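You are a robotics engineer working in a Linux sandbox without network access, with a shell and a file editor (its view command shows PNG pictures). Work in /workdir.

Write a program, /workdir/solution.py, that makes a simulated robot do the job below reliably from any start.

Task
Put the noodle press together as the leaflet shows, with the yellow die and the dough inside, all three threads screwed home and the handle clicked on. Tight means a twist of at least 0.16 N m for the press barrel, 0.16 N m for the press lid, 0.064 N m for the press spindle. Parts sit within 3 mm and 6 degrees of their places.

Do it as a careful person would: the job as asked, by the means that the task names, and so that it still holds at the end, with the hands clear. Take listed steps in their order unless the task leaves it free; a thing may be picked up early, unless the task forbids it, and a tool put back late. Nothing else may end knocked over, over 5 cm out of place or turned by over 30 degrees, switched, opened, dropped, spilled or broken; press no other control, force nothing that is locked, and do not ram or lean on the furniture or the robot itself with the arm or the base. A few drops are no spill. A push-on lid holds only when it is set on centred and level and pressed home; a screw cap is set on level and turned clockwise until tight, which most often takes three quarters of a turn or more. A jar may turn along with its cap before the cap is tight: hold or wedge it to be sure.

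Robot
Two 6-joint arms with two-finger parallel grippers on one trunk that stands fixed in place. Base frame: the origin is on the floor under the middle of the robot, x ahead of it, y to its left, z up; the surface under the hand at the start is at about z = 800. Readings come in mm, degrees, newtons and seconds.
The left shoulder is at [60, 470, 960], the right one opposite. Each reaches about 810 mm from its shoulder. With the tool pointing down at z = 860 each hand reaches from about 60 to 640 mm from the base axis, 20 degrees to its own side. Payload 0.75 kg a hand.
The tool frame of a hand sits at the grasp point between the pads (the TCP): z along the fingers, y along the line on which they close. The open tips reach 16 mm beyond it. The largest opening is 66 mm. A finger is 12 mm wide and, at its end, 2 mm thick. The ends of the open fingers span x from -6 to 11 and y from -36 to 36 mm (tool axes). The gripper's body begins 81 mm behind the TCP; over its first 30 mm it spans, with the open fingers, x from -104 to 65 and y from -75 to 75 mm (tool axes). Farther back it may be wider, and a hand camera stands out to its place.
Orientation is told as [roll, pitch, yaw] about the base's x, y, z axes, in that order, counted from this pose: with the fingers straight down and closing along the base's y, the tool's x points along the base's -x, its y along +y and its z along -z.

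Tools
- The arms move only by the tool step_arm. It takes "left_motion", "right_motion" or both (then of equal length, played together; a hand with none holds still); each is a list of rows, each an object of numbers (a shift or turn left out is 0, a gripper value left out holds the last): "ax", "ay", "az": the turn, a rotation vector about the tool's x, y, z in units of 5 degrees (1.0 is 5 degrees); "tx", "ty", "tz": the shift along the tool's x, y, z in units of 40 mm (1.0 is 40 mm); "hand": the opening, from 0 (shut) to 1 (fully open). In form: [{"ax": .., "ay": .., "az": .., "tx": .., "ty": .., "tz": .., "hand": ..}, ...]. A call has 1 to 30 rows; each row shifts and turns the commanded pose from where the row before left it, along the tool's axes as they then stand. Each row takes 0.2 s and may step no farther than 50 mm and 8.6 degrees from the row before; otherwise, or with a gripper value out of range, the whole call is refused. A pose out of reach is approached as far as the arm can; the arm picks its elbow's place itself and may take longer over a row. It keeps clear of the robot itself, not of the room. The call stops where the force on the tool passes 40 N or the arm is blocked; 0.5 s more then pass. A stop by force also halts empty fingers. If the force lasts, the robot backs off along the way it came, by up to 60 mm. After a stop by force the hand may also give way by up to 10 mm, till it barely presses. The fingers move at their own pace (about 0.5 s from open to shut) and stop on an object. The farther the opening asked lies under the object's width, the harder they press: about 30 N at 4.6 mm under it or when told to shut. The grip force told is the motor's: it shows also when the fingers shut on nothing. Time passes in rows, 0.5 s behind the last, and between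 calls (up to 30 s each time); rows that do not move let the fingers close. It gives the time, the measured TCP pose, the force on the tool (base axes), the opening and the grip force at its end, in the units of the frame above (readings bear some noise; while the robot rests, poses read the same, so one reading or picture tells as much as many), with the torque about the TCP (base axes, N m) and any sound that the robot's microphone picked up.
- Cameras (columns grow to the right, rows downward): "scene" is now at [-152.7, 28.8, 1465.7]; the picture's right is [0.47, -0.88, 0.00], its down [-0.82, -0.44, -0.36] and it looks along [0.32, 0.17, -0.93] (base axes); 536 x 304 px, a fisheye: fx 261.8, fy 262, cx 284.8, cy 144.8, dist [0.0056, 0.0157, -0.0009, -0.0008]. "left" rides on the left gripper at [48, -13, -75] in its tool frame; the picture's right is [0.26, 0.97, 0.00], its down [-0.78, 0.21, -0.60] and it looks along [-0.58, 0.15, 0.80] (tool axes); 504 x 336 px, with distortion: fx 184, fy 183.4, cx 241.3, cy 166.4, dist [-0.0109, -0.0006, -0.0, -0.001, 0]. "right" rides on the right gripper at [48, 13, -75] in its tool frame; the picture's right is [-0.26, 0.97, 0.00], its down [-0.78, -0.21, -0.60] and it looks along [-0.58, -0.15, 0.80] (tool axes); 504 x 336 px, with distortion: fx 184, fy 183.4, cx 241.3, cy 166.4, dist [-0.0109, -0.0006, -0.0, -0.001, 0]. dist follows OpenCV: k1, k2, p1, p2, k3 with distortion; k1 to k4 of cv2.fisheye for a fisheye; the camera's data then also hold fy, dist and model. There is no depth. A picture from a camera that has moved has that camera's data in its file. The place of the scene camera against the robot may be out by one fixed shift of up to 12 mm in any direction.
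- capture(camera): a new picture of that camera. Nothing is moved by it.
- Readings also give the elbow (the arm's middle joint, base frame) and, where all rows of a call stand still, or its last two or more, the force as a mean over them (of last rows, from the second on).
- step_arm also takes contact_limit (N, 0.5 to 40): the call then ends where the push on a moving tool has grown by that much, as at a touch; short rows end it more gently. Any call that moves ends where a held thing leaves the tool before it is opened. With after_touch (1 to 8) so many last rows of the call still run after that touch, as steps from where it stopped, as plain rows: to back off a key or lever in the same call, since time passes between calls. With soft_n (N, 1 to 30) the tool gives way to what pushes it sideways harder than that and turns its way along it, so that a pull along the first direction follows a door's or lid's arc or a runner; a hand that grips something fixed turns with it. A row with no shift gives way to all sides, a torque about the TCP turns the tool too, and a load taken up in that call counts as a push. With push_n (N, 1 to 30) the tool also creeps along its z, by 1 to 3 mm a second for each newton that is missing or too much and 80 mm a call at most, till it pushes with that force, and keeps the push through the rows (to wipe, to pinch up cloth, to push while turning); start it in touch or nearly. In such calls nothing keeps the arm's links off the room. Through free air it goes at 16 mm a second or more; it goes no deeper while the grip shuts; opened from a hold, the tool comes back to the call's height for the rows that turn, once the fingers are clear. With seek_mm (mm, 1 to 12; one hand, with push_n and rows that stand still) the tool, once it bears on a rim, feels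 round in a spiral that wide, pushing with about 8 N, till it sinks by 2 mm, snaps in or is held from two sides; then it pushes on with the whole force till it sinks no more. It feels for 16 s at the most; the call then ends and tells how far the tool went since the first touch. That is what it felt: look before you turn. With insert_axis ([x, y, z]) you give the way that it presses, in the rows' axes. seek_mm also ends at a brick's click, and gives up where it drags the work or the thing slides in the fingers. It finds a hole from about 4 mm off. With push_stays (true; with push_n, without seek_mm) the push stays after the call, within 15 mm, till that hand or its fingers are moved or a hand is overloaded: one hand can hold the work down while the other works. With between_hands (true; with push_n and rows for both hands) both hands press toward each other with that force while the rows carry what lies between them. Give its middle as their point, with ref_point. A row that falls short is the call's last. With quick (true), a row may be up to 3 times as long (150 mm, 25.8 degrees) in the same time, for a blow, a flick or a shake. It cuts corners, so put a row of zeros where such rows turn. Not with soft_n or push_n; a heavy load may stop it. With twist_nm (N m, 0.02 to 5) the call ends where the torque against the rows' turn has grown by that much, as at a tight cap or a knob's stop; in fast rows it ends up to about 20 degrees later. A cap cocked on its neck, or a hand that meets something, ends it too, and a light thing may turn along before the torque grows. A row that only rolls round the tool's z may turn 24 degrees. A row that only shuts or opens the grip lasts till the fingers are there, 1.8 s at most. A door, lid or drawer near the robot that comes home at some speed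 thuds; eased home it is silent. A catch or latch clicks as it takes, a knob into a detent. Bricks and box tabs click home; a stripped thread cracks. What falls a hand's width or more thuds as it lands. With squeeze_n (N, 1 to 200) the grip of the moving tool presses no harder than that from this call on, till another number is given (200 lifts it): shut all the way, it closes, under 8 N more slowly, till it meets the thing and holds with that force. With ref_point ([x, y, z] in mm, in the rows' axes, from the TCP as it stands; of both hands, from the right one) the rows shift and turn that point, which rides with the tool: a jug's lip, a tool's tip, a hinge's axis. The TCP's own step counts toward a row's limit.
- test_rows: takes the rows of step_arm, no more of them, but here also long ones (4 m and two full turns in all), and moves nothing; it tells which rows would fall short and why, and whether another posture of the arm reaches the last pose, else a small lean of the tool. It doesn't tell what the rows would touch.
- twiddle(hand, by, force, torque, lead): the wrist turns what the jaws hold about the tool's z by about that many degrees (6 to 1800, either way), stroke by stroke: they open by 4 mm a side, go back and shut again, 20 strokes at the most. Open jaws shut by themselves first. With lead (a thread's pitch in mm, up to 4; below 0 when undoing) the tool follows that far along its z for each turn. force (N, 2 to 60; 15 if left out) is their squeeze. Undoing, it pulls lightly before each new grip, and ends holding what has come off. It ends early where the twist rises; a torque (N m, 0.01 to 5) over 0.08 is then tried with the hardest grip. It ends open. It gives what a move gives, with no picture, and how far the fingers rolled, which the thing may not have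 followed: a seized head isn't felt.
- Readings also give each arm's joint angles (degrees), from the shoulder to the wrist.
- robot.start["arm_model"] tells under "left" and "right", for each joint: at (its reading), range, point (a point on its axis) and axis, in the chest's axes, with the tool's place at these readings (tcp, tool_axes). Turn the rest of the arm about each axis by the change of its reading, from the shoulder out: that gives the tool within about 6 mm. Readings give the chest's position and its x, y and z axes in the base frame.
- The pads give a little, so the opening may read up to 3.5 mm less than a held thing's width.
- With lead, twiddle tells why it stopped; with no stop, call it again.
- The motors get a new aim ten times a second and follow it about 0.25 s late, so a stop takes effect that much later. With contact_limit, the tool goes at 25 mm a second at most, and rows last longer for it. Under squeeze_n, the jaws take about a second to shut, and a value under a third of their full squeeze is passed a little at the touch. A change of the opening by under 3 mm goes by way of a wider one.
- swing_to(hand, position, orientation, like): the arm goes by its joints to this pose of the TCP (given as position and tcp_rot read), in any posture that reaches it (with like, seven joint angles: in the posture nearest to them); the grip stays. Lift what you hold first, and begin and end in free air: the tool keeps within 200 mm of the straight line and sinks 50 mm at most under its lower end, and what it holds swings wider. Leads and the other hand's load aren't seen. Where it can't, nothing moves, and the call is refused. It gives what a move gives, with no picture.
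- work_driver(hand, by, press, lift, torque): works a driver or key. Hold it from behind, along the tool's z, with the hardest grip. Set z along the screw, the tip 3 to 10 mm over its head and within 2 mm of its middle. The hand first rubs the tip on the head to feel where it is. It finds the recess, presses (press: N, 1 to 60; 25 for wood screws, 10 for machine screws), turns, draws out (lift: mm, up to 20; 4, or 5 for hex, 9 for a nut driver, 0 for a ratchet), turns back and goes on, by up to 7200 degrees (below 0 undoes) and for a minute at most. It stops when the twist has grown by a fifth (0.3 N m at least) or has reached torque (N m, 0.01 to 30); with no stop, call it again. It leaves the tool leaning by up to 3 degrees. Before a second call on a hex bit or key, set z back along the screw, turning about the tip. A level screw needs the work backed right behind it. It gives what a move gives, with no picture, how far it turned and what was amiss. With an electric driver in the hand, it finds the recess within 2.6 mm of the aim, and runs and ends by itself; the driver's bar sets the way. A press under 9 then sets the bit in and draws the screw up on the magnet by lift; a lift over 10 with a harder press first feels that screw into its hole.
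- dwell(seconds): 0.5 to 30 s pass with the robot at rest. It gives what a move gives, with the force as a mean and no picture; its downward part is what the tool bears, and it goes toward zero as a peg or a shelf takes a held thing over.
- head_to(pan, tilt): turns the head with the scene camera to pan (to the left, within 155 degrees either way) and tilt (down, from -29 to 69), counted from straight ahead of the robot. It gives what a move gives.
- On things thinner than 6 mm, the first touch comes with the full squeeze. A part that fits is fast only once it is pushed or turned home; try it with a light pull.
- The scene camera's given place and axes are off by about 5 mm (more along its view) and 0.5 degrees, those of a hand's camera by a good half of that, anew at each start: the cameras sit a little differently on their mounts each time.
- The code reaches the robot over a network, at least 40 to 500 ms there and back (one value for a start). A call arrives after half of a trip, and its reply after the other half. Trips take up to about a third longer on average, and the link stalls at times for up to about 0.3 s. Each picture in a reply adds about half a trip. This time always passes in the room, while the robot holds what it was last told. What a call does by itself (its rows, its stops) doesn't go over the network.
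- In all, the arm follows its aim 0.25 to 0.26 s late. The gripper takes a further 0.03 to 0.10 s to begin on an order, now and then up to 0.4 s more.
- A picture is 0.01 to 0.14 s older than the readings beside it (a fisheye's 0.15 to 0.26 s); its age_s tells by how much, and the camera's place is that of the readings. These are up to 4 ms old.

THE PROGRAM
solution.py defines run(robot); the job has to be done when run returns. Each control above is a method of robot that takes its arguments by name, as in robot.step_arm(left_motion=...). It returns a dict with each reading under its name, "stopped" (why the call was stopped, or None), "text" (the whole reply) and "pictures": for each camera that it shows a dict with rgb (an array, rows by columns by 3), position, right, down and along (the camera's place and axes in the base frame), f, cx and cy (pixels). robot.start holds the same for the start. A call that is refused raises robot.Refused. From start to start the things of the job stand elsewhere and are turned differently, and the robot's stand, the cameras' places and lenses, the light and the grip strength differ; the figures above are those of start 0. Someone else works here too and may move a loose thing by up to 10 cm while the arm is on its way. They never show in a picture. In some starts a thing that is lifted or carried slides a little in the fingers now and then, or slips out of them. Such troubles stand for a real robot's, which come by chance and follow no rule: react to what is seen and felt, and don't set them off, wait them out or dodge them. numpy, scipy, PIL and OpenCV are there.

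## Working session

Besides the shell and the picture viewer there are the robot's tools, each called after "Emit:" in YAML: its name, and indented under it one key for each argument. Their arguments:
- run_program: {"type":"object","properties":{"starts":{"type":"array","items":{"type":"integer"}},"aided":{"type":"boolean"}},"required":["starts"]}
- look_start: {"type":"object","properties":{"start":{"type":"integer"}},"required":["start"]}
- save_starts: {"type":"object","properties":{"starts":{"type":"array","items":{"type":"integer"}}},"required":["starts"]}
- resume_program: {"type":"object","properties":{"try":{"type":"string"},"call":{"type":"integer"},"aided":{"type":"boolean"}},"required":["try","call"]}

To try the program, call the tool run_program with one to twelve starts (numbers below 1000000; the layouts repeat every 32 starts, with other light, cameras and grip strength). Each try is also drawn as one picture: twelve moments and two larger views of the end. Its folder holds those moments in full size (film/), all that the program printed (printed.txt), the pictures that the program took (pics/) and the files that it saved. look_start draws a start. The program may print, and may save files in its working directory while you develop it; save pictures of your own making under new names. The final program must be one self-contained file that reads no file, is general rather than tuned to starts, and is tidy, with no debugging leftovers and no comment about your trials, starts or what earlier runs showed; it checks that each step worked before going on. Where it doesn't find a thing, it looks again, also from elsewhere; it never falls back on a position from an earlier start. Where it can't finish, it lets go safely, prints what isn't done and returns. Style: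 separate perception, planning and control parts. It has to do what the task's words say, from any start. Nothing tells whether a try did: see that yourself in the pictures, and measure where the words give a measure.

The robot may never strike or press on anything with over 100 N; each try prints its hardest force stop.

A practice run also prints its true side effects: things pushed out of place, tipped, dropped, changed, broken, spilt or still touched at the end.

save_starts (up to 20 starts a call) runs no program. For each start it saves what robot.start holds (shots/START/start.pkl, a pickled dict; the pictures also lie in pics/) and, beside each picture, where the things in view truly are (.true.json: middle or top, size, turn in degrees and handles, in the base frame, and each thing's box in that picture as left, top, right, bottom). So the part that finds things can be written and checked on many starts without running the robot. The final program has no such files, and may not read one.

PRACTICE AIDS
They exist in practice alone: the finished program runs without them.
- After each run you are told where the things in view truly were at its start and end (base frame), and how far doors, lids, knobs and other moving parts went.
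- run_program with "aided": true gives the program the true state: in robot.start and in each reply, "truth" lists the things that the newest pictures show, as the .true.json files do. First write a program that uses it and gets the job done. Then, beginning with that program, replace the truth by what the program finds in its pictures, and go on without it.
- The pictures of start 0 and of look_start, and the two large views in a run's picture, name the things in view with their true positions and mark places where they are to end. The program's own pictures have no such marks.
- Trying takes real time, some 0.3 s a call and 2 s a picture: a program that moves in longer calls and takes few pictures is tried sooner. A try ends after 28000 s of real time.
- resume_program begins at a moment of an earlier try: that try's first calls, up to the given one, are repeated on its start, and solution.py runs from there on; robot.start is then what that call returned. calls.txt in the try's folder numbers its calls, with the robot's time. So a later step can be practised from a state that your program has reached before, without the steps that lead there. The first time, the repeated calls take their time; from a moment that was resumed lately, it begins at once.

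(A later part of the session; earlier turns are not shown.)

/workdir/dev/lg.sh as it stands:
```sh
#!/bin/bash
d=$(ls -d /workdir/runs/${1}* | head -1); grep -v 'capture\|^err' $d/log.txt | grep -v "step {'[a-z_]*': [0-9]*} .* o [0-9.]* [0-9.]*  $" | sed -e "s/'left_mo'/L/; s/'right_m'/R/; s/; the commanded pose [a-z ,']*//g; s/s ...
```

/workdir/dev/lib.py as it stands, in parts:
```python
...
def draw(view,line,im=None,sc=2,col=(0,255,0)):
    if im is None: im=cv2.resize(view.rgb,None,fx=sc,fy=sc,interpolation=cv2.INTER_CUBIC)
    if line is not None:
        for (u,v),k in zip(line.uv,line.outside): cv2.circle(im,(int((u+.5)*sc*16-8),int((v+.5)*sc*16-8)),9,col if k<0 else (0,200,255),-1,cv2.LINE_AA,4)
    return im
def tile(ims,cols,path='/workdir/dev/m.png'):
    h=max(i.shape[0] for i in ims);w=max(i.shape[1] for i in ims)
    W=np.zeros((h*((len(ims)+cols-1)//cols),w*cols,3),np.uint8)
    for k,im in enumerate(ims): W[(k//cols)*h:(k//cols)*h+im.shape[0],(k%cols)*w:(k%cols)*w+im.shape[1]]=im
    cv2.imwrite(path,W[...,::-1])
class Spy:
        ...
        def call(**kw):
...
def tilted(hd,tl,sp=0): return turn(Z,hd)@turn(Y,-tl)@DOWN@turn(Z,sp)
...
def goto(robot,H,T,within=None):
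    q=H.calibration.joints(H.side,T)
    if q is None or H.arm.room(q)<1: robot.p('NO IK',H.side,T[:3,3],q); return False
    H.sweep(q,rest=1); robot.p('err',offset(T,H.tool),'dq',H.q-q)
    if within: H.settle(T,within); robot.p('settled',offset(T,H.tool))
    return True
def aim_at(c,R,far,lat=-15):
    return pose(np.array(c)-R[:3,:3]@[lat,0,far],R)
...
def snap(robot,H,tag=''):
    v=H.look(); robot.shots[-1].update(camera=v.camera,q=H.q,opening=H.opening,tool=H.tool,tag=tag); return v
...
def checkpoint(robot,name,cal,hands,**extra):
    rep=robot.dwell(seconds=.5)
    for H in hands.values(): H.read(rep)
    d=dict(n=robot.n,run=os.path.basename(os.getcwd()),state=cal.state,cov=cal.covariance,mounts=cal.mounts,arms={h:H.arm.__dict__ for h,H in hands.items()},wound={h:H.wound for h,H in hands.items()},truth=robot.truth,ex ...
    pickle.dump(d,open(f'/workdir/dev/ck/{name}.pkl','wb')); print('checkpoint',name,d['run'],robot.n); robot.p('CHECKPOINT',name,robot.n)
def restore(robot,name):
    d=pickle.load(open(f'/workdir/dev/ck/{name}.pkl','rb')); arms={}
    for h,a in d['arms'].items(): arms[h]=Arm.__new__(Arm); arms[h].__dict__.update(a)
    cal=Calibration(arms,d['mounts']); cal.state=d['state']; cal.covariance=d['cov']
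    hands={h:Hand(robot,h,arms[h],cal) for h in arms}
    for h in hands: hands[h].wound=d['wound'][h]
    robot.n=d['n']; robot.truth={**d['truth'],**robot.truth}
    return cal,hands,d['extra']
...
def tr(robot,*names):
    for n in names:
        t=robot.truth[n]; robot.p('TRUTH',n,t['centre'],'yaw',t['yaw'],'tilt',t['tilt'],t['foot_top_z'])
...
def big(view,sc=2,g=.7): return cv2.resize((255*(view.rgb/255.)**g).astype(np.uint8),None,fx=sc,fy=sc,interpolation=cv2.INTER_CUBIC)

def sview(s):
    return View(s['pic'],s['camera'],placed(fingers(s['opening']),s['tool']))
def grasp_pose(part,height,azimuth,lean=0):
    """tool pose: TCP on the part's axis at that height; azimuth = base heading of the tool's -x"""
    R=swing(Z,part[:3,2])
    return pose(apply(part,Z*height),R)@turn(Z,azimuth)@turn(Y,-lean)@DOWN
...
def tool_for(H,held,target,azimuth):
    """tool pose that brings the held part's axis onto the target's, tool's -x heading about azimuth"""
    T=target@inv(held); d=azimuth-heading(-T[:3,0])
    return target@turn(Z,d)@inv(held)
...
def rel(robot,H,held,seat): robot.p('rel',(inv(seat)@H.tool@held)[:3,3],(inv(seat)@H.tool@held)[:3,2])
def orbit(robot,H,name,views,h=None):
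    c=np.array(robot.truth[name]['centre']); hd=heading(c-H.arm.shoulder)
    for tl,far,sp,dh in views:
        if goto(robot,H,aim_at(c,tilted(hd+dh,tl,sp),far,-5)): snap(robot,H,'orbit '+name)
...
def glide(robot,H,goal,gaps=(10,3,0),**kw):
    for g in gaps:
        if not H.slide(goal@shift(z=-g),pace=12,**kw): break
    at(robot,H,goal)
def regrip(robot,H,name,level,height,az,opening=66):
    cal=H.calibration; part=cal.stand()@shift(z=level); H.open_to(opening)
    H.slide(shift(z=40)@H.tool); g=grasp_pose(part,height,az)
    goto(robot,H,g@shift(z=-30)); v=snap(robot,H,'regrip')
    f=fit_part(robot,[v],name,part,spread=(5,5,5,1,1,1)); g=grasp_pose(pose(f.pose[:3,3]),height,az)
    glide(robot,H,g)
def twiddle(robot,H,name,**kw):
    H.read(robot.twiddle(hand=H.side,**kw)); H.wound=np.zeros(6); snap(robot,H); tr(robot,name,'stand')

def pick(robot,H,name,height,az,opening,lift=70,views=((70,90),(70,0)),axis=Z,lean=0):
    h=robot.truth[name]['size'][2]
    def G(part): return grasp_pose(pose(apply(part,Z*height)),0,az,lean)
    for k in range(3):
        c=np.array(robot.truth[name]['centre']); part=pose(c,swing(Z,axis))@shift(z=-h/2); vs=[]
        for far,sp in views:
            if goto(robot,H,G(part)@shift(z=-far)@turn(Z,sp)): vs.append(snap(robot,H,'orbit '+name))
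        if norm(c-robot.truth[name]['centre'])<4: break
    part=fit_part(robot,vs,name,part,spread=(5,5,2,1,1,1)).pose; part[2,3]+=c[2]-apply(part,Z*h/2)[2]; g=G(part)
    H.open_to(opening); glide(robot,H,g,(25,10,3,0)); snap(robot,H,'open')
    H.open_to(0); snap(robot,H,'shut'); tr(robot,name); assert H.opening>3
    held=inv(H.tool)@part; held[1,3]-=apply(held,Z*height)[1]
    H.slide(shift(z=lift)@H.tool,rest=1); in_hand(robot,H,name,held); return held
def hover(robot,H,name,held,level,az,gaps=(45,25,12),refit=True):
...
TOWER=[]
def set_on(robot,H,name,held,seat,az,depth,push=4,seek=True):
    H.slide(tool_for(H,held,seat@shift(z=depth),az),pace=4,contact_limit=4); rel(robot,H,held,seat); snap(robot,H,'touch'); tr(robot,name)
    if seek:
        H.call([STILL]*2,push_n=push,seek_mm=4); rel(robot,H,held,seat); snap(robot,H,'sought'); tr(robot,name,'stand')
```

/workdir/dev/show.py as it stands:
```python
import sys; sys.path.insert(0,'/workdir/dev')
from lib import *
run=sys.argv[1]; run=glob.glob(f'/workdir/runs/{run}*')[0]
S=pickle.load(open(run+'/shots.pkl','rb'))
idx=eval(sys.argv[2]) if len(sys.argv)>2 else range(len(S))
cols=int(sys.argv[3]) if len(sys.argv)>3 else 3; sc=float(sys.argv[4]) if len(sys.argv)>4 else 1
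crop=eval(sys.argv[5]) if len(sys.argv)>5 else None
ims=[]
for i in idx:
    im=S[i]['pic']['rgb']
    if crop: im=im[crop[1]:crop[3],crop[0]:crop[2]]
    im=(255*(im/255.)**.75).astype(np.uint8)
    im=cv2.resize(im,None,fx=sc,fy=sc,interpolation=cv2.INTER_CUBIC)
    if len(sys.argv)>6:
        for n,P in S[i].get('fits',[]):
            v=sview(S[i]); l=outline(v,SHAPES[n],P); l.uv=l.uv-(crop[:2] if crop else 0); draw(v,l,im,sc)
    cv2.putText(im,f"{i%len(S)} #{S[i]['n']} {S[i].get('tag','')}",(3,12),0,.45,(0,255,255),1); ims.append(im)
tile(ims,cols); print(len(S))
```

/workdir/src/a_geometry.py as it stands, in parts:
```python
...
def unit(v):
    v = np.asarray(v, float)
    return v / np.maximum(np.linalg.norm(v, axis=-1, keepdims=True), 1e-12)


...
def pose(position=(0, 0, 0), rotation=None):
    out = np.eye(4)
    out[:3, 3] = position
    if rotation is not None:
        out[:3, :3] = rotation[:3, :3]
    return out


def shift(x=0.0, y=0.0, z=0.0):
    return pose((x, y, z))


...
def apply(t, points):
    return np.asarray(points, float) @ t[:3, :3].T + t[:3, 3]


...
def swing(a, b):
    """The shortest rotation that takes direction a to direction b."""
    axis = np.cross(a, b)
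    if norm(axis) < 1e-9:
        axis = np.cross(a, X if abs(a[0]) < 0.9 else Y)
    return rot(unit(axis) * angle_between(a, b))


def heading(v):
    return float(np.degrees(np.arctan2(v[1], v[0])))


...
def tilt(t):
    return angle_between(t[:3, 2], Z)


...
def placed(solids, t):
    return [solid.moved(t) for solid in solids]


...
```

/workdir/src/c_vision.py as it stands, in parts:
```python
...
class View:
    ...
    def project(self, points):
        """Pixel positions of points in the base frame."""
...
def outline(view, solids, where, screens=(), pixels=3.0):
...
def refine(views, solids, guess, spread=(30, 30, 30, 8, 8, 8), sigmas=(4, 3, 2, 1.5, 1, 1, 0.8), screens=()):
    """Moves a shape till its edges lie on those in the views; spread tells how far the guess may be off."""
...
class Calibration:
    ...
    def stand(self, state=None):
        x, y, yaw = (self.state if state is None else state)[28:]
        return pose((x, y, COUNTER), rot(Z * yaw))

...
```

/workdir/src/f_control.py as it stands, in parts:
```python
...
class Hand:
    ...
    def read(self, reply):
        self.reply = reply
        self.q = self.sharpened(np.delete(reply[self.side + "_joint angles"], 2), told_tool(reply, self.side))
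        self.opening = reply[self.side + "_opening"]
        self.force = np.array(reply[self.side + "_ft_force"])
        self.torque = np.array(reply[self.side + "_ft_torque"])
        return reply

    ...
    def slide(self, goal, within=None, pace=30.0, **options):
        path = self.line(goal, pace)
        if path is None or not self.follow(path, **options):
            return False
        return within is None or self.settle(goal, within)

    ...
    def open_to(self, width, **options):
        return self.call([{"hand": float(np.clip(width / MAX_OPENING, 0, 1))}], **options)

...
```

Emit:
resume_program:
  try: "014_start13"
  call: 95
  aided: true

```text
start 13: the program ran to its end; ended at 319 s after 80 calls; force stops 0; side effects: none; picture: runs/017_start13/film.png
truly, at the start (base frame, mm): noodle press stand middle [343.0, 189.0, 841.0], turned 6.0 degrees; yellow noodle die middle [213.0, 371.0, 813.0], turned 96.0 degrees; dough log middle [345.0, 385.0, 835.0], turned 81.0 degrees; press piston middle [330.0, 569.0, 817.0], turned -12.0 degrees; press barrel middle [243.0, -44.0, 860.0], turned 65.0 degrees; press lid middle [501.0, 100.0, 816.0], turned 18.0 degrees; press spindle middle [239.0, 74.0, 846.0], turned -150.0 degrees; press handle middle [273.0, -184.0, 826.0], turned 52.0 degrees; blue noodle die middle [277.0, 360.0, 818.0], turned -87.0 degrees; carton flap middle [702.0, -490.0, 824.0], turned to 0.0 degrees (shut 0.0, open 170.0); white draining board middle [319.0, 437.0, 805.0], turned -87.0 degrees; full tissue pack middle [661.0, -296.0, 836.0]; green noodle die middle [270.0, 510.0, 818.0], turned -87.0 degrees; noodle press leaflet middle [540.0, 535.0, 933.0], turned -90.0 degrees; food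 bag carton middle [780.0, -439.0, 826.0], turned -147.0 degrees
truly, at the end (base frame, mm): noodle press stand middle [342.0, 189.0, 841.0], turned 6.0 degrees; press piston middle [330.0, 569.0, 817.0], turned -12.0 degrees; press barrel middle [342.0, 189.0, 920.0], turned 90.0 degrees; press lid middle [501.0, 100.0, 816.0], turned 18.0 degrees; press spindle middle [239.0, 74.0, 846.0], turned -150.0 degrees; press handle middle [273.0, -184.0, 826.0], turned 52.0 degrees; green noodle die middle [270.0, 510.0, 818.0], turned -87.0 degrees; white draining board middle [319.0, 437.0, 805.0], turned -87.0 degrees; blue noodle die middle [277.0, 360.0, 818.0], turned -87.0 degrees; noodle press leaflet middle [540.0, 535.0, 933.0], turned -90.0 degrees; white draining board middle [325.0, -75.0, 820.0], turned -90.0 degrees; large folded baking paper sheet middle [532.0, 125.0, 800.0], its own corners [[453.0, -55.0, 800.0], [453.0, -55.0, 800.0], [452.0, 305.0, 800.0], [452.0, 305.0, 800.0]], 52% lying open; dish cloth middle [99.0, 875.0, 811.0], its own corners [[46.0, 909.0, 801.0], [31.0, 841.0, 803.0], [126.0, 764.0, 803.0], [205.0, 972.0, 801.0]], 51% lying open; kettle switch middle [653.0, 333.0, 838.0], turned to 0.0 degrees (shut 0.0, open 14.0)
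truly, parts that move: carton flap turns from 0 (shut) to 170 (open) degrees: 0 at the start, 0 to 0 on the way, 0 at the end; kettle switch turns from 0 (shut) to 14 (open) degrees: 0 at the start, 0 to 0 on the way, 0 at the end; kitchen scale tare button slides from 0 (shut) to 2 (open) mm: -0 at the start, -0 to -0 on the way, -0 at the end; kettle lid turns from 0 (shut) to 82 (open) degrees: -0 at the start, -0 to -0 on the way, -0 at the end
checkpoint f13 017_start13 138
checkpoint g13 017_start13 166
checkpoint h13 017_start13 175
```

```bash
cd /workdir; dev/lg.sh 017 420;  python dev/show.py 017 'range(len(S)-20,len(S))' 5 .85 '(60,0,440,260)' f
```

```text
FIT barrel [241.5 -43.63 861.39] axis [-0.01 0.01 1. ] tilt 0.9 score 0.67 1
barrel [243 -44 860] yaw 65 tilt 0 [810 910]
at [-0.05 -0.57 -4.58 -0.06 -0.19 0.02] 
barrel [242 -44 860] yaw 65 tilt 1 [810 911]
FIT barrel [242.13 -45.71 971.01] axis [-0.01 0. 1. ] tilt 0.6 score 0.78 0.97
barrel [243 -46 970] yaw 65 tilt 1 [919 1020]
held [-1.49 0.08 92.95] [ 0. -0.01 -1. ] was [-0.18 0.97 94.07] [ 0.01 -0.01 -1. ]
stand True 0.81 0.52 [342.07 189.91 7. ]
FIT barrel [344.15 188.29 974.94] axis [0. 0. 1.] tilt 0.1 score 0.65 0.97
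barrel [344 187 977] yaw 94 tilt 1 [926 1027]
rel [ 1.75 -1.92 54.94] [0. 0. 1.]
stand True 0.81 0.53 [342.04 190.18 7.04]
FIT barrel [340.66 190.85 959.09] axis [ 0. -0. 1.] tilt 0.3 score 0.66 0.98
barrel [340 190 961] yaw 94 tilt 0 [911 1011]
rel [-1.5 0.97 39.09] [ 0. -0. 1.]
stand True 0.8 0.52 [342.26 190.08 7. ]
FIT barrel [341.85 189.92 949.82] axis [-0. 0. 1.] tilt 0.3 score 0.65 0.98
barrel [341 189 952] yaw 93 tilt 1 [901 1002]
rel [-0.26 -0.27 29.82] [-0. 0. 1.]
 #120 162.8 step {L: 6 contact: 4} [338.7 185 973.1] [-3.8 -1.5 -39] F [1.9 -1.8 -4.1] T [-0.15 -0.16 -0.01] o 51 24.2 STOP6: touch
rel [ 0.96 -0.5 7.65] [-0. 0. 1.]
barrel [343 189 929] yaw 95 tilt 0 [879 979]
 #122 180.5 step {L: 2 push_n: 4 seek_mm: 4} [338.6 186.6 967.9] [-3.8 0.7 -39.7] F [-3.7 0.2 1.5] T [-0.17 -0.05 0.03] o 50.5 23.4 {the left tool went since the first touch: [0 1.5 -4.8]}
rel [-1.4 3.94 2.66] [ 0.02 -0.03 1. ]
barrel [343 189 929] yaw 99 tilt 1 [879 980]
stand [343 189 841] yaw 6 tilt 0 [800 882]
FIT barrel [342.77 190.16 927.75] axis [ 0. -0. 1.] tilt 0.2 score 0.69 1
barrel [343 189 929] yaw 99 tilt 0 [879 979]
at [-0.13 -0.59 1.69 0.05 -0.04 0.17] 
 #131 248.3 twid {hand: left by: 1440 force: 25 torque: 0.2 lead: 3} [338.2 185.9 950.9] [3.1 -1.2 173.6] F [0 -1.3 -0.7] T [-0.07 -0.03 0.03] o 64.4 0 {fingers rolled: 1050 strokes: 7}
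barrel [342 189 921] yaw 133 tilt 0 [871 971]
stand [342 189 841] yaw 6 tilt 0 [800 882]
 #133 269.1 twid {hand: left by: 1440 force: 25 torque: 0.2 lead: 3} [338 185.4 950.7] [-2.6 2.1 12.2] F [-0.4 -1.4 -0.1] T [0.03 0 -0.05] o 65.2 0.1 the twist at the wrist rose to the torque asked for {fingers rolled: 28 strokes: 2}
barrel [342 189 920] yaw 90 tilt 0 [870 970]
stand [342 189 841] yaw 6 tilt 0 [800 882]
 #138 272.3 dwel {seconds: 0.5} [336.8 186.2 1011] [-2.5 2.4 11.6] F [-0.5 -1.6 -2] T [-0.1 -0.06 0.01] o 65.2 0 
CHECKPOINT f13 138
FIT dough [344.65 387.33 829.93] axis [0. 0. 1.] tilt 0.1 score 0.52 1
dough [345 385 835] yaw 81 tilt 0 [810 860]
at [ 0.8 -0.58 0.31 0.18 0.04 0.25] 
dough [345 383 835] yaw 81 tilt 0 [810 860]
FIT dough [346.15 388.83 991.99] axis [-0.05 -0.04 1. ] tilt 3.6 score 0.76 0.84
dough [345 385 996] yaw 81 tilt 1 [970 1021]
held [-3.86 0.16 57.77] [ 0.05 -0.04 -1. ] was [-0.8 0.15 53.22] [-0. -0. -1.]
stand True 0.81 0.55 [341.45 190.8 6.94]
FIT dough [ 341.52 185.62 1018.87] axis [-0.04 -0. 1. ] tilt 2.5 score 0.7 0.84
dough [342 184 1022] yaw 36 tilt 1 [997 1047]
rel [ -0.87 -3.11 106.6 ] [ 0. -0.01 1. ]
stand True 0.8 0.54 [341.43 190.94 6.91]
FIT dough [ 343.92 189.11 1009.43] axis [-0.04 0. 1. ] tilt 2.5 score 0.73 0.84
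dough [343 188 1013] yaw 36 tilt 0 [988 1038]
rel [ 1.57 -0.12 97.76] [-0. 0. 1.]
stand True 0.8 0.55 [341.3 190.6 6.84]
FIT dough [ 339.08 190.53 1002.06] axis [ 0.02 -0.08 1. ] tilt 4.5 score 0.71 0.85
dough [343 188 1002] yaw 36 tilt 1 [976 1027]
rel [ 0.79 0.2 86.14] [ 0. -0. 1.]
 #160 297.2 step {L: 12 contact: 4} [336 185.1 988.2] [-3.7 -1.2 -39.4] F [1 0.7 3.6] T [0.08 0.09 -0.05] o 39.4 24.7 
rel [-0.79 0.29 42.31] [ 0. -0. 1.]
dough [341 188 958] yaw 36 tilt 1 [932 983]
dough [340 187 917] yaw 36 tilt 0 [892 942]
 #166 300.6 dwel {seconds: 0.5} [335.9 183.8 1039.1] [-3.9 -1.6 -39.8] F [0.3 1 -2.2] T [-0.09 -0.05 0.04] o 52.5 0 
CHECKPOINT g13 166
 #175 318.5 dwel {seconds: 0.5} [289.5 554.5 878] [-5.4 -31.8 30.4] F [1.4 1.1 -0.3] T [-0.04 0.04 -0.01] o 52.5 0 
CHECKPOINT h13 175
30
```

View /workdir/dev/m.png

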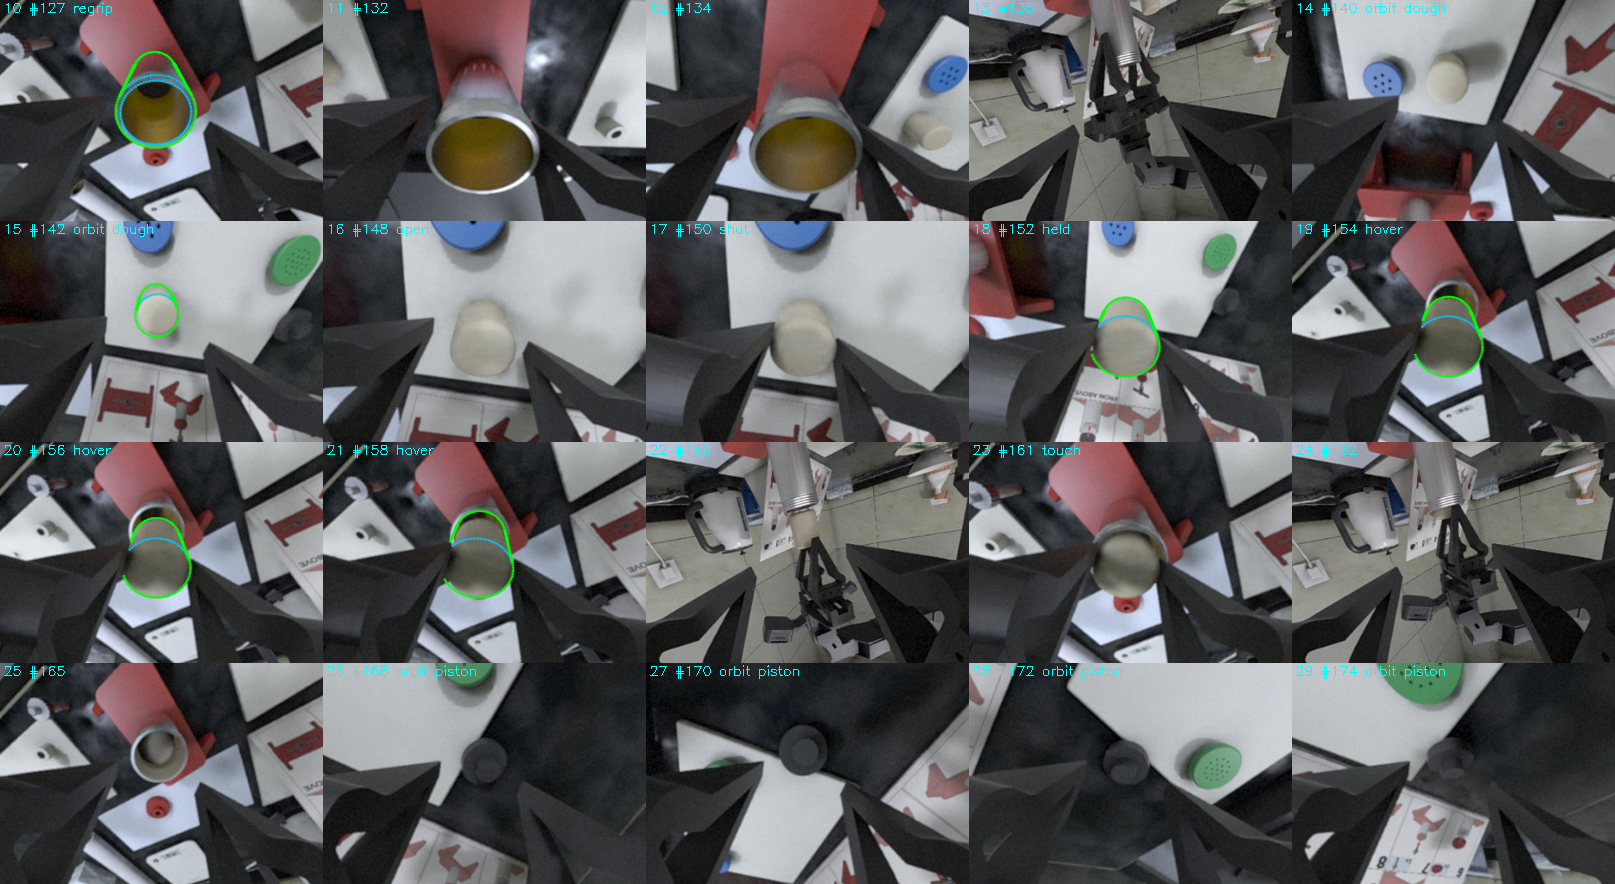

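```bash
cd /workdir; cat > dev/t3.py <<'EOF'
import sys; sys.path.insert(0,'/workdir/dev')
from lib import *
S=pickle.load(open('/workdir/runs/017_start13/shots.pkl','rb'))
V=[sview(s) for s in S[26:30]]; ims=[]
best=None
for tl in ([0,0,0],[20,0,0],[-20,0,0],[0,20,0],[0,-20,0]):
    f=refine(V,SHAPES['piston'],pose([330,569,817],rot(tl))@shift(z=-12),spread=(30,30,30,20,20,1),sigmas=(5,4,3,3,2,2,1.5,1,1,.8))
    print(apply(f.pose,Z*12),f.pose[:3,2],tilt(f.pose),f.score)
    if best is None or f.score>best.score: best=f
for v in V:
    u=(v.project(apply(best.pose,Z*12))*5).astype(int); im=big(v,5,.45); c=lambda im: im[u[1]-200:u[1]+200,u[0]-200:u[0]+200].copy()
    ims.append(c(im)); ims.append(c(draw(v,outline(v,SHAPES['piston'],best.pose),im,sc=5)))
tile(ims[::2]+ims[1::2],4)
EOF
python dev/t3.py
```

```text
[327.58 569.63 818.2 ] [-0.11 -0.58  0.81] 35.97570291710941 0.3036360753755906
[328.1  569.34 817.06] [-0.05 -0.55  0.83] 33.63330952679328 0.30011939187944486
[328.37 575.02 816.46] [-0.02  0.29  0.96] 16.857248663707008 0.4724708821430122
[330.13 571.92 818.67] [ 0.24 -0.25  0.94] 20.304897551849944 0.3283406376849737
[326.87 570.08 819.14] [-0.2  -0.54  0.82] 35.219039406178325 0.31726250394469846
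```

View /workdir/dev/m.png

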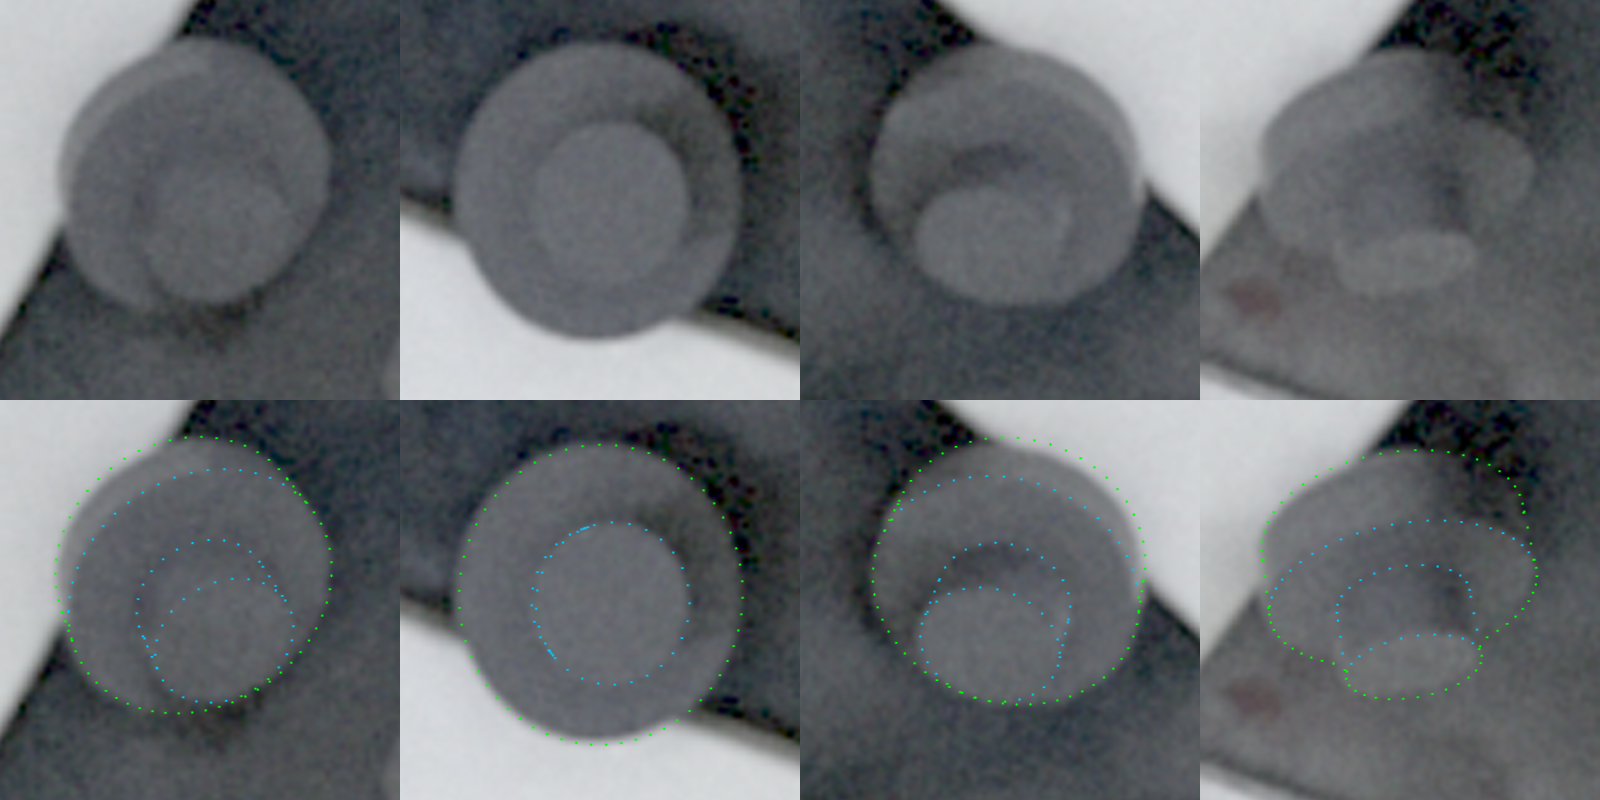

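```bash
cd /workdir; python - <<'EOF'
p='dev/lib.py'; s=open(p).read()
s=s.replace("def G(part): return grasp_pose(pose(apply(part,Z*height)),0,az,lean)\n    for k","def G(part): return grasp_pose(pose(apply(part,Z*height),swing(Z,axis)),0,az,lean)\n    for k")
open(p,'w').write(s)
EOF
cat > solution.py <<'EOF'
import sys; sys.path.insert(0,'/workdir/dev')
from lib import *
@runner
def run(robot):
    cal,hands,_=restore(robot,'f13'); L,R=hands['left'],hands['right']; TOWER.extend(placed(SHAPES['barrel'],shift(z=70)))
    cal,hands,_=restore(robot,'h13'); L,R=hands['left'],hands['right']
    az=heading(cal.stand()[:3,3]-L.arm.shoulder)
    robot.truth['piston']['centre'][1]+=5
    held=pick(robot,L,'piston',31,90,45,lift=200,axis=unit([-.02,.29,.96]),views=((70,0),))
    held,seat=hover(robot,L,'piston',held,142,az,(60,47,36)); snap(robot,R)
    set_on(robot,L,'piston',held,seat,az,-2,seek=False); snap(robot,R)
    L.open_to(30); L.slide(shift(z=50)@L.tool); snap(robot,L); tr(robot,'piston')
    checkpoint(robot,'i13',cal,hands)
    goto(robot,L,shift(z=30)@L.tool); goto(robot,L,pose([470,130,1000],tilted(-40,20,0)))
    orbit(robot,L,'lid',[(25,70,0,0),(25,70,100,0),(25,70,-100,0),(50,70,0,0)])
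    held=pick(robot,L,'lid',36,-40,50,lift=60,views=((70,0),))
    goto(robot,L,pose([440,150,1050],L.tool))
    held,seat=hover(robot,L,'lid',held,160,az,(45,32,20)); snap(robot,R)
    checkpoint(robot,'j13',cal,hands,held=held)
    set_on(robot,L,'lid',held,seat,az,2,seek=False); snap(robot,R)
    L.call([STILL]*5,push_n=4); rel(robot,L,held,seat); snap(robot,R); tr(robot,'lid')
    L.open_to(50); snap(robot,R); tr(robot,'lid')
    regrip(robot,L,'lid',robot.truth['lid']['foot_top_z'][0]-800,36,az,50)
    for k in range(3):
        twiddle(robot,L,'lid',by=1440,force=25,torque=.2,lead=3); tr(robot,'barrel')
        if L.reply['stopped']: break
    snap(robot,R)
    L.open_to(50); L.slide(shift(z=40)@L.tool); snap(robot,L)
    checkpoint(robot,'k13',cal,hands)
EOF
```

```text
(no output)
```

Emit:
resume_program:
  try: "017_start13"
  call: 175
  aided: true

```text
start 13: the program crashed; ended at 356 s after 9 calls; force stops 3, the hardest at 49 N; side effects: noodle leaflet is still touched; picture: runs/018_start13/film.png
truly, at the start (base frame, mm): noodle press stand middle [343.0, 189.0, 841.0], turned 6.0 degrees; yellow noodle die middle [213.0, 371.0, 813.0], turned 96.0 degrees; dough log middle [345.0, 385.0, 835.0], turned 81.0 degrees; press piston middle [330.0, 569.0, 817.0], turned -12.0 degrees; press barrel middle [243.0, -44.0, 860.0], turned 65.0 degrees; press lid middle [501.0, 100.0, 816.0], turned 18.0 degrees; press spindle middle [239.0, 74.0, 846.0], turned -150.0 degrees; press handle middle [273.0, -184.0, 826.0], turned 52.0 degrees; blue noodle die middle [277.0, 360.0, 818.0], turned -87.0 degrees; carton flap middle [702.0, -490.0, 824.0], turned to 0.0 degrees (shut 0.0, open 170.0); white draining board middle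 [319.0, 437.0, 805.0], turned -87.0 degrees; full tissue pack middle [661.0, -296.0, 836.0]; green noodle die middle [270.0, 510.0, 818.0], turned -87.0 degrees; noodle press leaflet middle [540.0, 535.0, 933.0], turned -90.0 degrees; food bag carton middle [780.0, -439.0, 826.0], turned -147.0 degrees
truly, at the end (base frame, mm): noodle press stand middle [343.0, 189.0, 841.0], turned 7.0 degrees; dough log middle [303.0, 391.0, 835.0], turned 82.0 degrees; press piston middle [307.0, 581.0, 817.0], turned -57.0 degrees; press barrel middle [343.0, 189.0, 920.0], turned 103.0 degrees; press lid middle [501.0, 100.0, 816.0], turned 18.0 degrees; press spindle middle [239.0, 74.0, 846.0], turned -150.0 degrees; press handle middle [273.0, -184.0, 826.0], turned 52.0 degrees; green noodle die middle [226.0, 514.0, 818.0], turned -87.0 degrees; white draining board middle [276.0, 442.0, 805.0], turned -87.0 degrees; noodle press leaflet middle [198.0, 685.0, 868.0], turned -50.0 degrees; white draining board middle [325.0, -75.0, 820.0], turned -90.0 degrees; blue noodle die middle [237.0, 364.0, 818.0], turned -86.0 degrees; large folded baking paper sheet middle [532.0, 125.0, 800.0], its own corners [[453.0, -55.0, 800.0], [453.0, -55.0, 800.0], [452.0, 305.0, 800.0], [452.0, 305.0, 800.0]], 52% lying open; kettle switch middle [647.0, 363.0, 838.0], turned to 0.0 degrees (shut 0.0, open 14.0); mug middle [750.0, 539.0, 847.0], turned -170.0 degrees; dish cloth middle [91.0, 876.0, 811.0], its own corners [[36.0, 913.0, 801.0], [31.0, 838.0, 803.0], [141.0, 763.0, 803.0], [168.0, 984.0, 801.0]], 49% lying open
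truly, parts that move: carton flap turns from 0 (shut) to 170 (open) degrees: 0 at the start, 0 to 0 on the way, 0 at the end; kettle switch turns from 0 (shut) to 14 (open) degrees: 0 at the start, 0 to 0 on the way, 0 at the end; kitchen scale tare button slides from 0 (shut) to 2 (open) mm: -0 at the start, -0 to -0 on the way, -0 at the end; kettle lid turns from 0 (shut) to 82 (open) degrees: -0 at the start, -0 to -0 on the way, -0 at the end
Traceback (most recent call last):
  File "/workdir/dev/lib.py", line 94, in run
    try: main(robot)
         ~~~~^^^^^^^
  File "solution.py", line 9, in run
    held=pick(robot,L,'piston',31,90,45,lift=200,axis=unit([-.02,.29,.96]),views=((70,0),))
  File "/workdir/dev/lib.py", line 157, in pick
    H.open_to(0); snap(robot,H,'shut'); tr(robot,name); assert H.opening>3
                                                               ^^^^^^^^^^^
AssertionError
```

```bash
cd /workdir; dev/lg.sh 018 420;  python dev/show.py 018 'range(max(0,len(S)-30),len(S))' 6 .8 '(90,0,420,240)' f
```

```text
 #176 348.8 step {L: 21} [488.2 542.6 945.9] [-23.4 -1.5 48.3] F [-2.8 2.4 1.6] T [-0.09 0.25 -0.19] o 49.6 0 STOP13: the force on the tool passed its limit at 41 N (the readings are from after the stop){the left forearm leant on something up to 16 N: hardest press of base trunk or arm so far: 45 N}
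 #178 350.6 step {L: 11} [439.1 555.1 961] [-22.4 4.4 61.5] F [-2 -0.6 1.5] T [0.07 0.16 -0.04] o 43.2 0.1 STOP7: the force on the tool passed its limit at 49 N (the readings are from after the stop){hardest press of base trunk or arm so far: 45 N}
FIT piston [308.11 582.73 816.66] axis [-0.02 0.29 0.96] tilt 16.9 score 0.15 1
piston [307 581 817] yaw -57 tilt 15 [798 836]
 #180 351.9 step {L: 1} [440.3 553.6 961.3] [-22.3 4.1 61] F [-2.5 -0.7 -0.8] T [-0.04 0.02 0] o 46.1 0.1 {hardest press of base trunk or arm so far: 45 N}
 #181 354.9 step {L: 14} [369.6 577.7 902.9] [-13.5 11.5 78.3] F [1.9 0.1 1.8] T [0 0.17 -0.17] o 45.2 0.1 STOP13: the force on the tool passed its limit at 49 N (the readings are from after the stop){hardest press of base trunk or arm so far: 45 N}
at [ 26.22 -58.21 -58.33 5.71 -4.9 18.25] 
 #183 356.2 step {L: 1} [369.2 577.8 903] [-13.3 11.5 78.3] F [0.9 1.2 0.9] T [-0.08 0.22 -0.21] o 0 19.6 {hardest press of base trunk or arm so far: 45 N}
piston [307 581 817] yaw -57 tilt 15 [798 836]
4
```

View /workdir/dev/m.png

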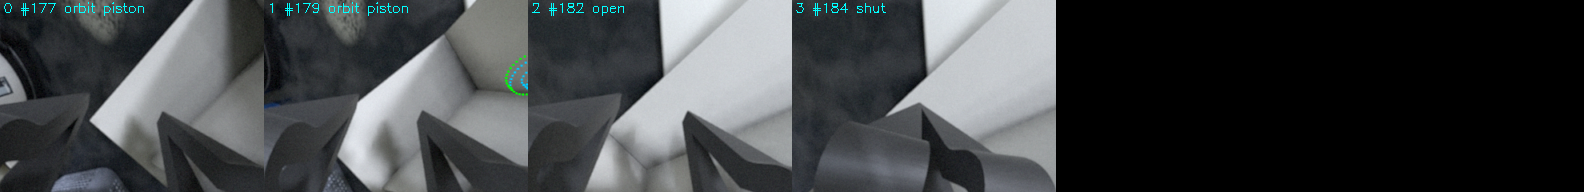

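```bash
cd /workdir; cat > solution.py <<'EOF'
import sys; sys.path.insert(0,'/workdir/dev')
from lib import *
def screw(robot,L,name,tq,lead=3):
    for k in range(5):
        twiddle(robot,L,name,by=1440,force=25,torque=tq,lead=lead); tr(robot,'barrel')
        if L.reply['stopped']: break
@runner
def run(robot):
    cal,hands,_=restore(robot,'c13'); L,R=hands['left'],hands['right']
    goto(robot,L,pose([300,200,1080],tilted(-50,0,0)))
    goto(robot,R,pose([300,-330,1080],DOWN))
    az=heading(cal.stand()[:3,3]-L.arm.shoulder)
    held=pick(robot,L,'barrel',90,-70,66,lift=110)
    goto(robot,L,tool_for(L,held,cal.stand()@shift(z=130),az))
    c=apply(cal.stand(),[0,0,190]); watch=aim_at(c,tilted(heading(c-R.arm.shoulder),75,0),170,20)
    held,seat=hover(robot,L,'barrel',held,70,az,(55,40,30))
    set_on(robot,L,'barrel',held,seat,az,7,seek=False)
    if robot.truth['barrel']['foot_top_z'][0]>882: L.call([STILL]*2,push_n=4,seek_mm=4)
    regrip(robot,L,'barrel',79,88,az); screw(robot,L,'barrel',.2)
    L.open_to(66); L.slide(shift(z=60)@L.tool); TOWER.extend(placed(SHAPES['barrel'],shift(z=70)))
    held=pick(robot,L,'dough',54,0,60,lift=160)
    held,seat=hover(robot,L,'dough',held,92,az,(110,97,86),refit=False)
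    set_on(robot,L,'dough',held,seat,az,41,seek=False)
    L.open_to(52); L.slide(shift(z=50)@L.tool); snap(robot,L); tr(robot,'dough')
    robot.p('=====');goto(robot,L,pose([300,500,1000],DOWN))
    held=pick(robot,L,'piston',31,90,45,lift=200,axis=unit([-.02,.29,.96]),views=((70,-90),(70,0)))
    goto(robot,R,watch)
    held,seat=hover(robot,L,'piston',held,142,az,(60,47,36)); snap(robot,R)
    set_on(robot,L,'piston',held,seat,az,-2,seek=False); snap(robot,R)
    L.open_to(30); L.slide(shift(z=50)@L.tool); snap(robot,L); tr(robot,'piston')
    goto(robot,R,pose([300,-330,1080],DOWN))
    goto(robot,L,shift(z=30)@L.tool); goto(robot,L,pose([470,130,1030],tilted(-40,20,0)))
    held=pick(robot,L,'lid',36,-40,50,lift=60,views=((60,90),(60,0)))
    goto(robot,L,pose([440,150,1050],L.tool)); goto(robot,R,watch)
    held,seat=hover(robot,L,'lid',held,160,az,(45,32,20)); snap(robot,R)
    set_on(robot,L,'lid',held,seat,az,2,seek=False); snap(robot,R)
    if robot.truth['lid']['foot_top_z'][0]>968: L.call([STILL]*2,push_n=4,seek_mm=4); rel(robot,L,held,seat); snap(robot,R); tr(robot,'lid')
    L.open_to(50); snap(robot,R); tr(robot,'lid')
    regrip(robot,L,'lid',robot.truth['lid']['foot_top_z'][0]-800,36,az,50); screw(robot,L,'lid',.2); snap(robot,R)
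    L.open_to(50); L.slide(shift(z=50)@L.tool); snap(robot,L); top=robot.truth['lid']['foot_top_z'][1]-800; TOWER.extend(placed(SHAPES['lid'],shift(z=top-31)))
    goto(robot,R,pose([300,-330,1080],DOWN)); goto(robot,L,pose([239,74,1060],tilted(-60,0,0)))
    held=pick(robot,L,'spindle',80,-50,45,lift=230,views=((60,90),(60,0)))
    goto(robot,R,watch)
    held,seat=hover(robot,L,'spindle',held,top,az,(32,20,9)); snap(robot,R)
    set_on(robot,L,'spindle',held,seat,az,-25,seek=False); snap(robot,R)
    if robot.truth['spindle']['foot_top_z'][0]>top+799: L.call([STILL]*2,push_n=4,seek_mm=4); rel(robot,L,held,seat); snap(robot,R); tr(robot,'spindle')
    L.open_to(32); L.read(robot.dwell(seconds=1)); snap(robot,R); tr(robot,'spindle')
    screw(robot,L,'spindle',.085); snap(robot,R)
    L.open_to(45); L.slide(shift(z=50)@L.tool); snap(robot,L); pin=robot.truth['spindle']['foot_top_z'][1]-800
    goto(robot,R,pose([300,-330,1080],DOWN))
    yaw=robot.truth['handle']['yaw']
    held=pick(robot,R,'handle',30,yaw,50,lift=60,views=((70,-90),(70,0)))
    g=pose([300,0,841],tilted(0,0,0)); goto(robot,R,shift(z=60)@g); glide(robot,R,g); R.open_to(45); R.slide(shift(z=80)@R.tool); snap(robot,R)
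    goto(robot,R,pose([300,-330,1080],DOWN)); goto(robot,L,pose([280,20,1090],tilted(-60,0,0)))
    held=pick(robot,L,'handle',32,0,50,lift=240,views=((70,-90),(70,0)))
    goto(robot,L,pose([290,80,1130],L.tool)); goto(robot,R,shift(z=40)@watch)
    held,seat=hover(robot,L,'handle',held,pin,6,(32,20,9),refit=False); snap(robot,R)
    set_on(robot,L,'handle',held,seat,6,-16,seek=False); snap(robot,R)
    for p in (4,8,15,25):
        L.call([STILL]*5,push_n=p,**({'seek_mm':4} if p==4 else {})); rel(robot,L,held,seat); snap(robot,R); tr(robot,'handle')
        if 'click' in L.reply['text']: break
    L.open_to(50); L.slide(shift(z=50)@L.tool); snap(robot,L); snap(robot,R); tr(robot,'handle','spindle','lid')
EOF
sed -i "s/part=pose(c,swing(Z,axis))@shift(z=-h\/2)/part=pose(c,swing(Z,axis))@shift(z=-h\/2)@turn(Z,robot.truth[name]['yaw'])/" dev/lib.py
```

```text
(no output)
```

Emit:
resume_program:
  try: "014_start13"
  call: 95
  aided: true

```text
start 13: the program ran to its end; ended at 615 s after 239 calls; force stops 3, the hardest at 46 N; side effects: noodle spindle is still touched; picture: runs/019_start13/film.png
truly, at the start (base frame, mm): noodle press stand middle [343.0, 189.0, 841.0], turned 6.0 degrees; yellow noodle die middle [213.0, 371.0, 813.0], turned 96.0 degrees; dough log middle [345.0, 385.0, 835.0], turned 81.0 degrees; press piston middle [330.0, 569.0, 817.0], turned -12.0 degrees; press barrel middle [243.0, -44.0, 860.0], turned 65.0 degrees; press lid middle [501.0, 100.0, 816.0], turned 18.0 degrees; press spindle middle [239.0, 74.0, 846.0], turned -150.0 degrees; press handle middle [273.0, -184.0, 826.0], turned 52.0 degrees; blue noodle die middle [277.0, 360.0, 818.0], turned -87.0 degrees; carton flap middle [702.0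, -490.0, 824.0], turned to 0.0 degrees (shut 0.0, open 170.0); white draining board middle [319.0, 437.0, 805.0], turned -87.0 degrees; full tissue pack middle [661.0, -296.0, 836.0]; green noodle die middle [270.0, 510.0, 818.0], turned -87.0 degrees; noodle press leaflet middle [540.0, 535.0, 933.0], turned -90.0 degrees; food bag carton middle [780.0, -439.0, 826.0], turned -147.0 degrees
truly, at the end (base frame, mm): noodle press stand middle [343.0, 189.0, 841.0], turned 6.0 degrees; press barrel middle [343.0, 189.0, 920.0], turned 94.0 degrees; press lid middle [343.0, 189.0, 974.0], turned 23.0 degrees; press spindle middle [190.0, 49.0, 810.0], turned -6.0 degrees; press handle middle [347.0, 127.0, 816.0], turned 135.0 degrees; white draining board middle [322.0, -76.0, 820.0], turned -89.0 degrees; large folded baking paper sheet middle [530.0, 125.0, 800.0], its own corners [[454.0, -57.0, 800.0], [454.0, -57.0, 800.0], [446.0, 303.0, 800.0], [446.0, 303.0, 800.0]], 52% lying open; blue noodle die middle [277.0, 360.0, 818.0], turned -87.0 degrees; white draining board middle [319.0, 437.0, 805.0], turned -87.0 degrees; kitchen scale tare button middle [677.0, -9.0, 819.0], slid to -0.0 (shut 0.0, open 2.0); unwrapped baking paper roll middle [665.0, -115.0, 825.0], turned 0.0 degrees; green noodle die middle [270.0, 510.0, 818.0], turned -87.0 degrees; kitchen scale middle [760.0, 50.0, 809.0], turned -87.0 degrees
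truly, parts that move: carton flap turns from 0 (shut) to 170 (open) degrees: 0 at the start, 0 to 0 on the way, 0 at the end; kettle switch turns from 0 (shut) to 14 (open) degrees: 0 at the start, 0 to 0 on the way, 0 at the end; kitchen scale tare button slides from 0 (shut) to 2 (open) mm: -0 at the start, -0 to -0 on the way, -0 at the end; kettle lid turns from 0 (shut) to 82 (open) degrees: -0 at the start, -0 to -0 on the way, -0 at the end
```

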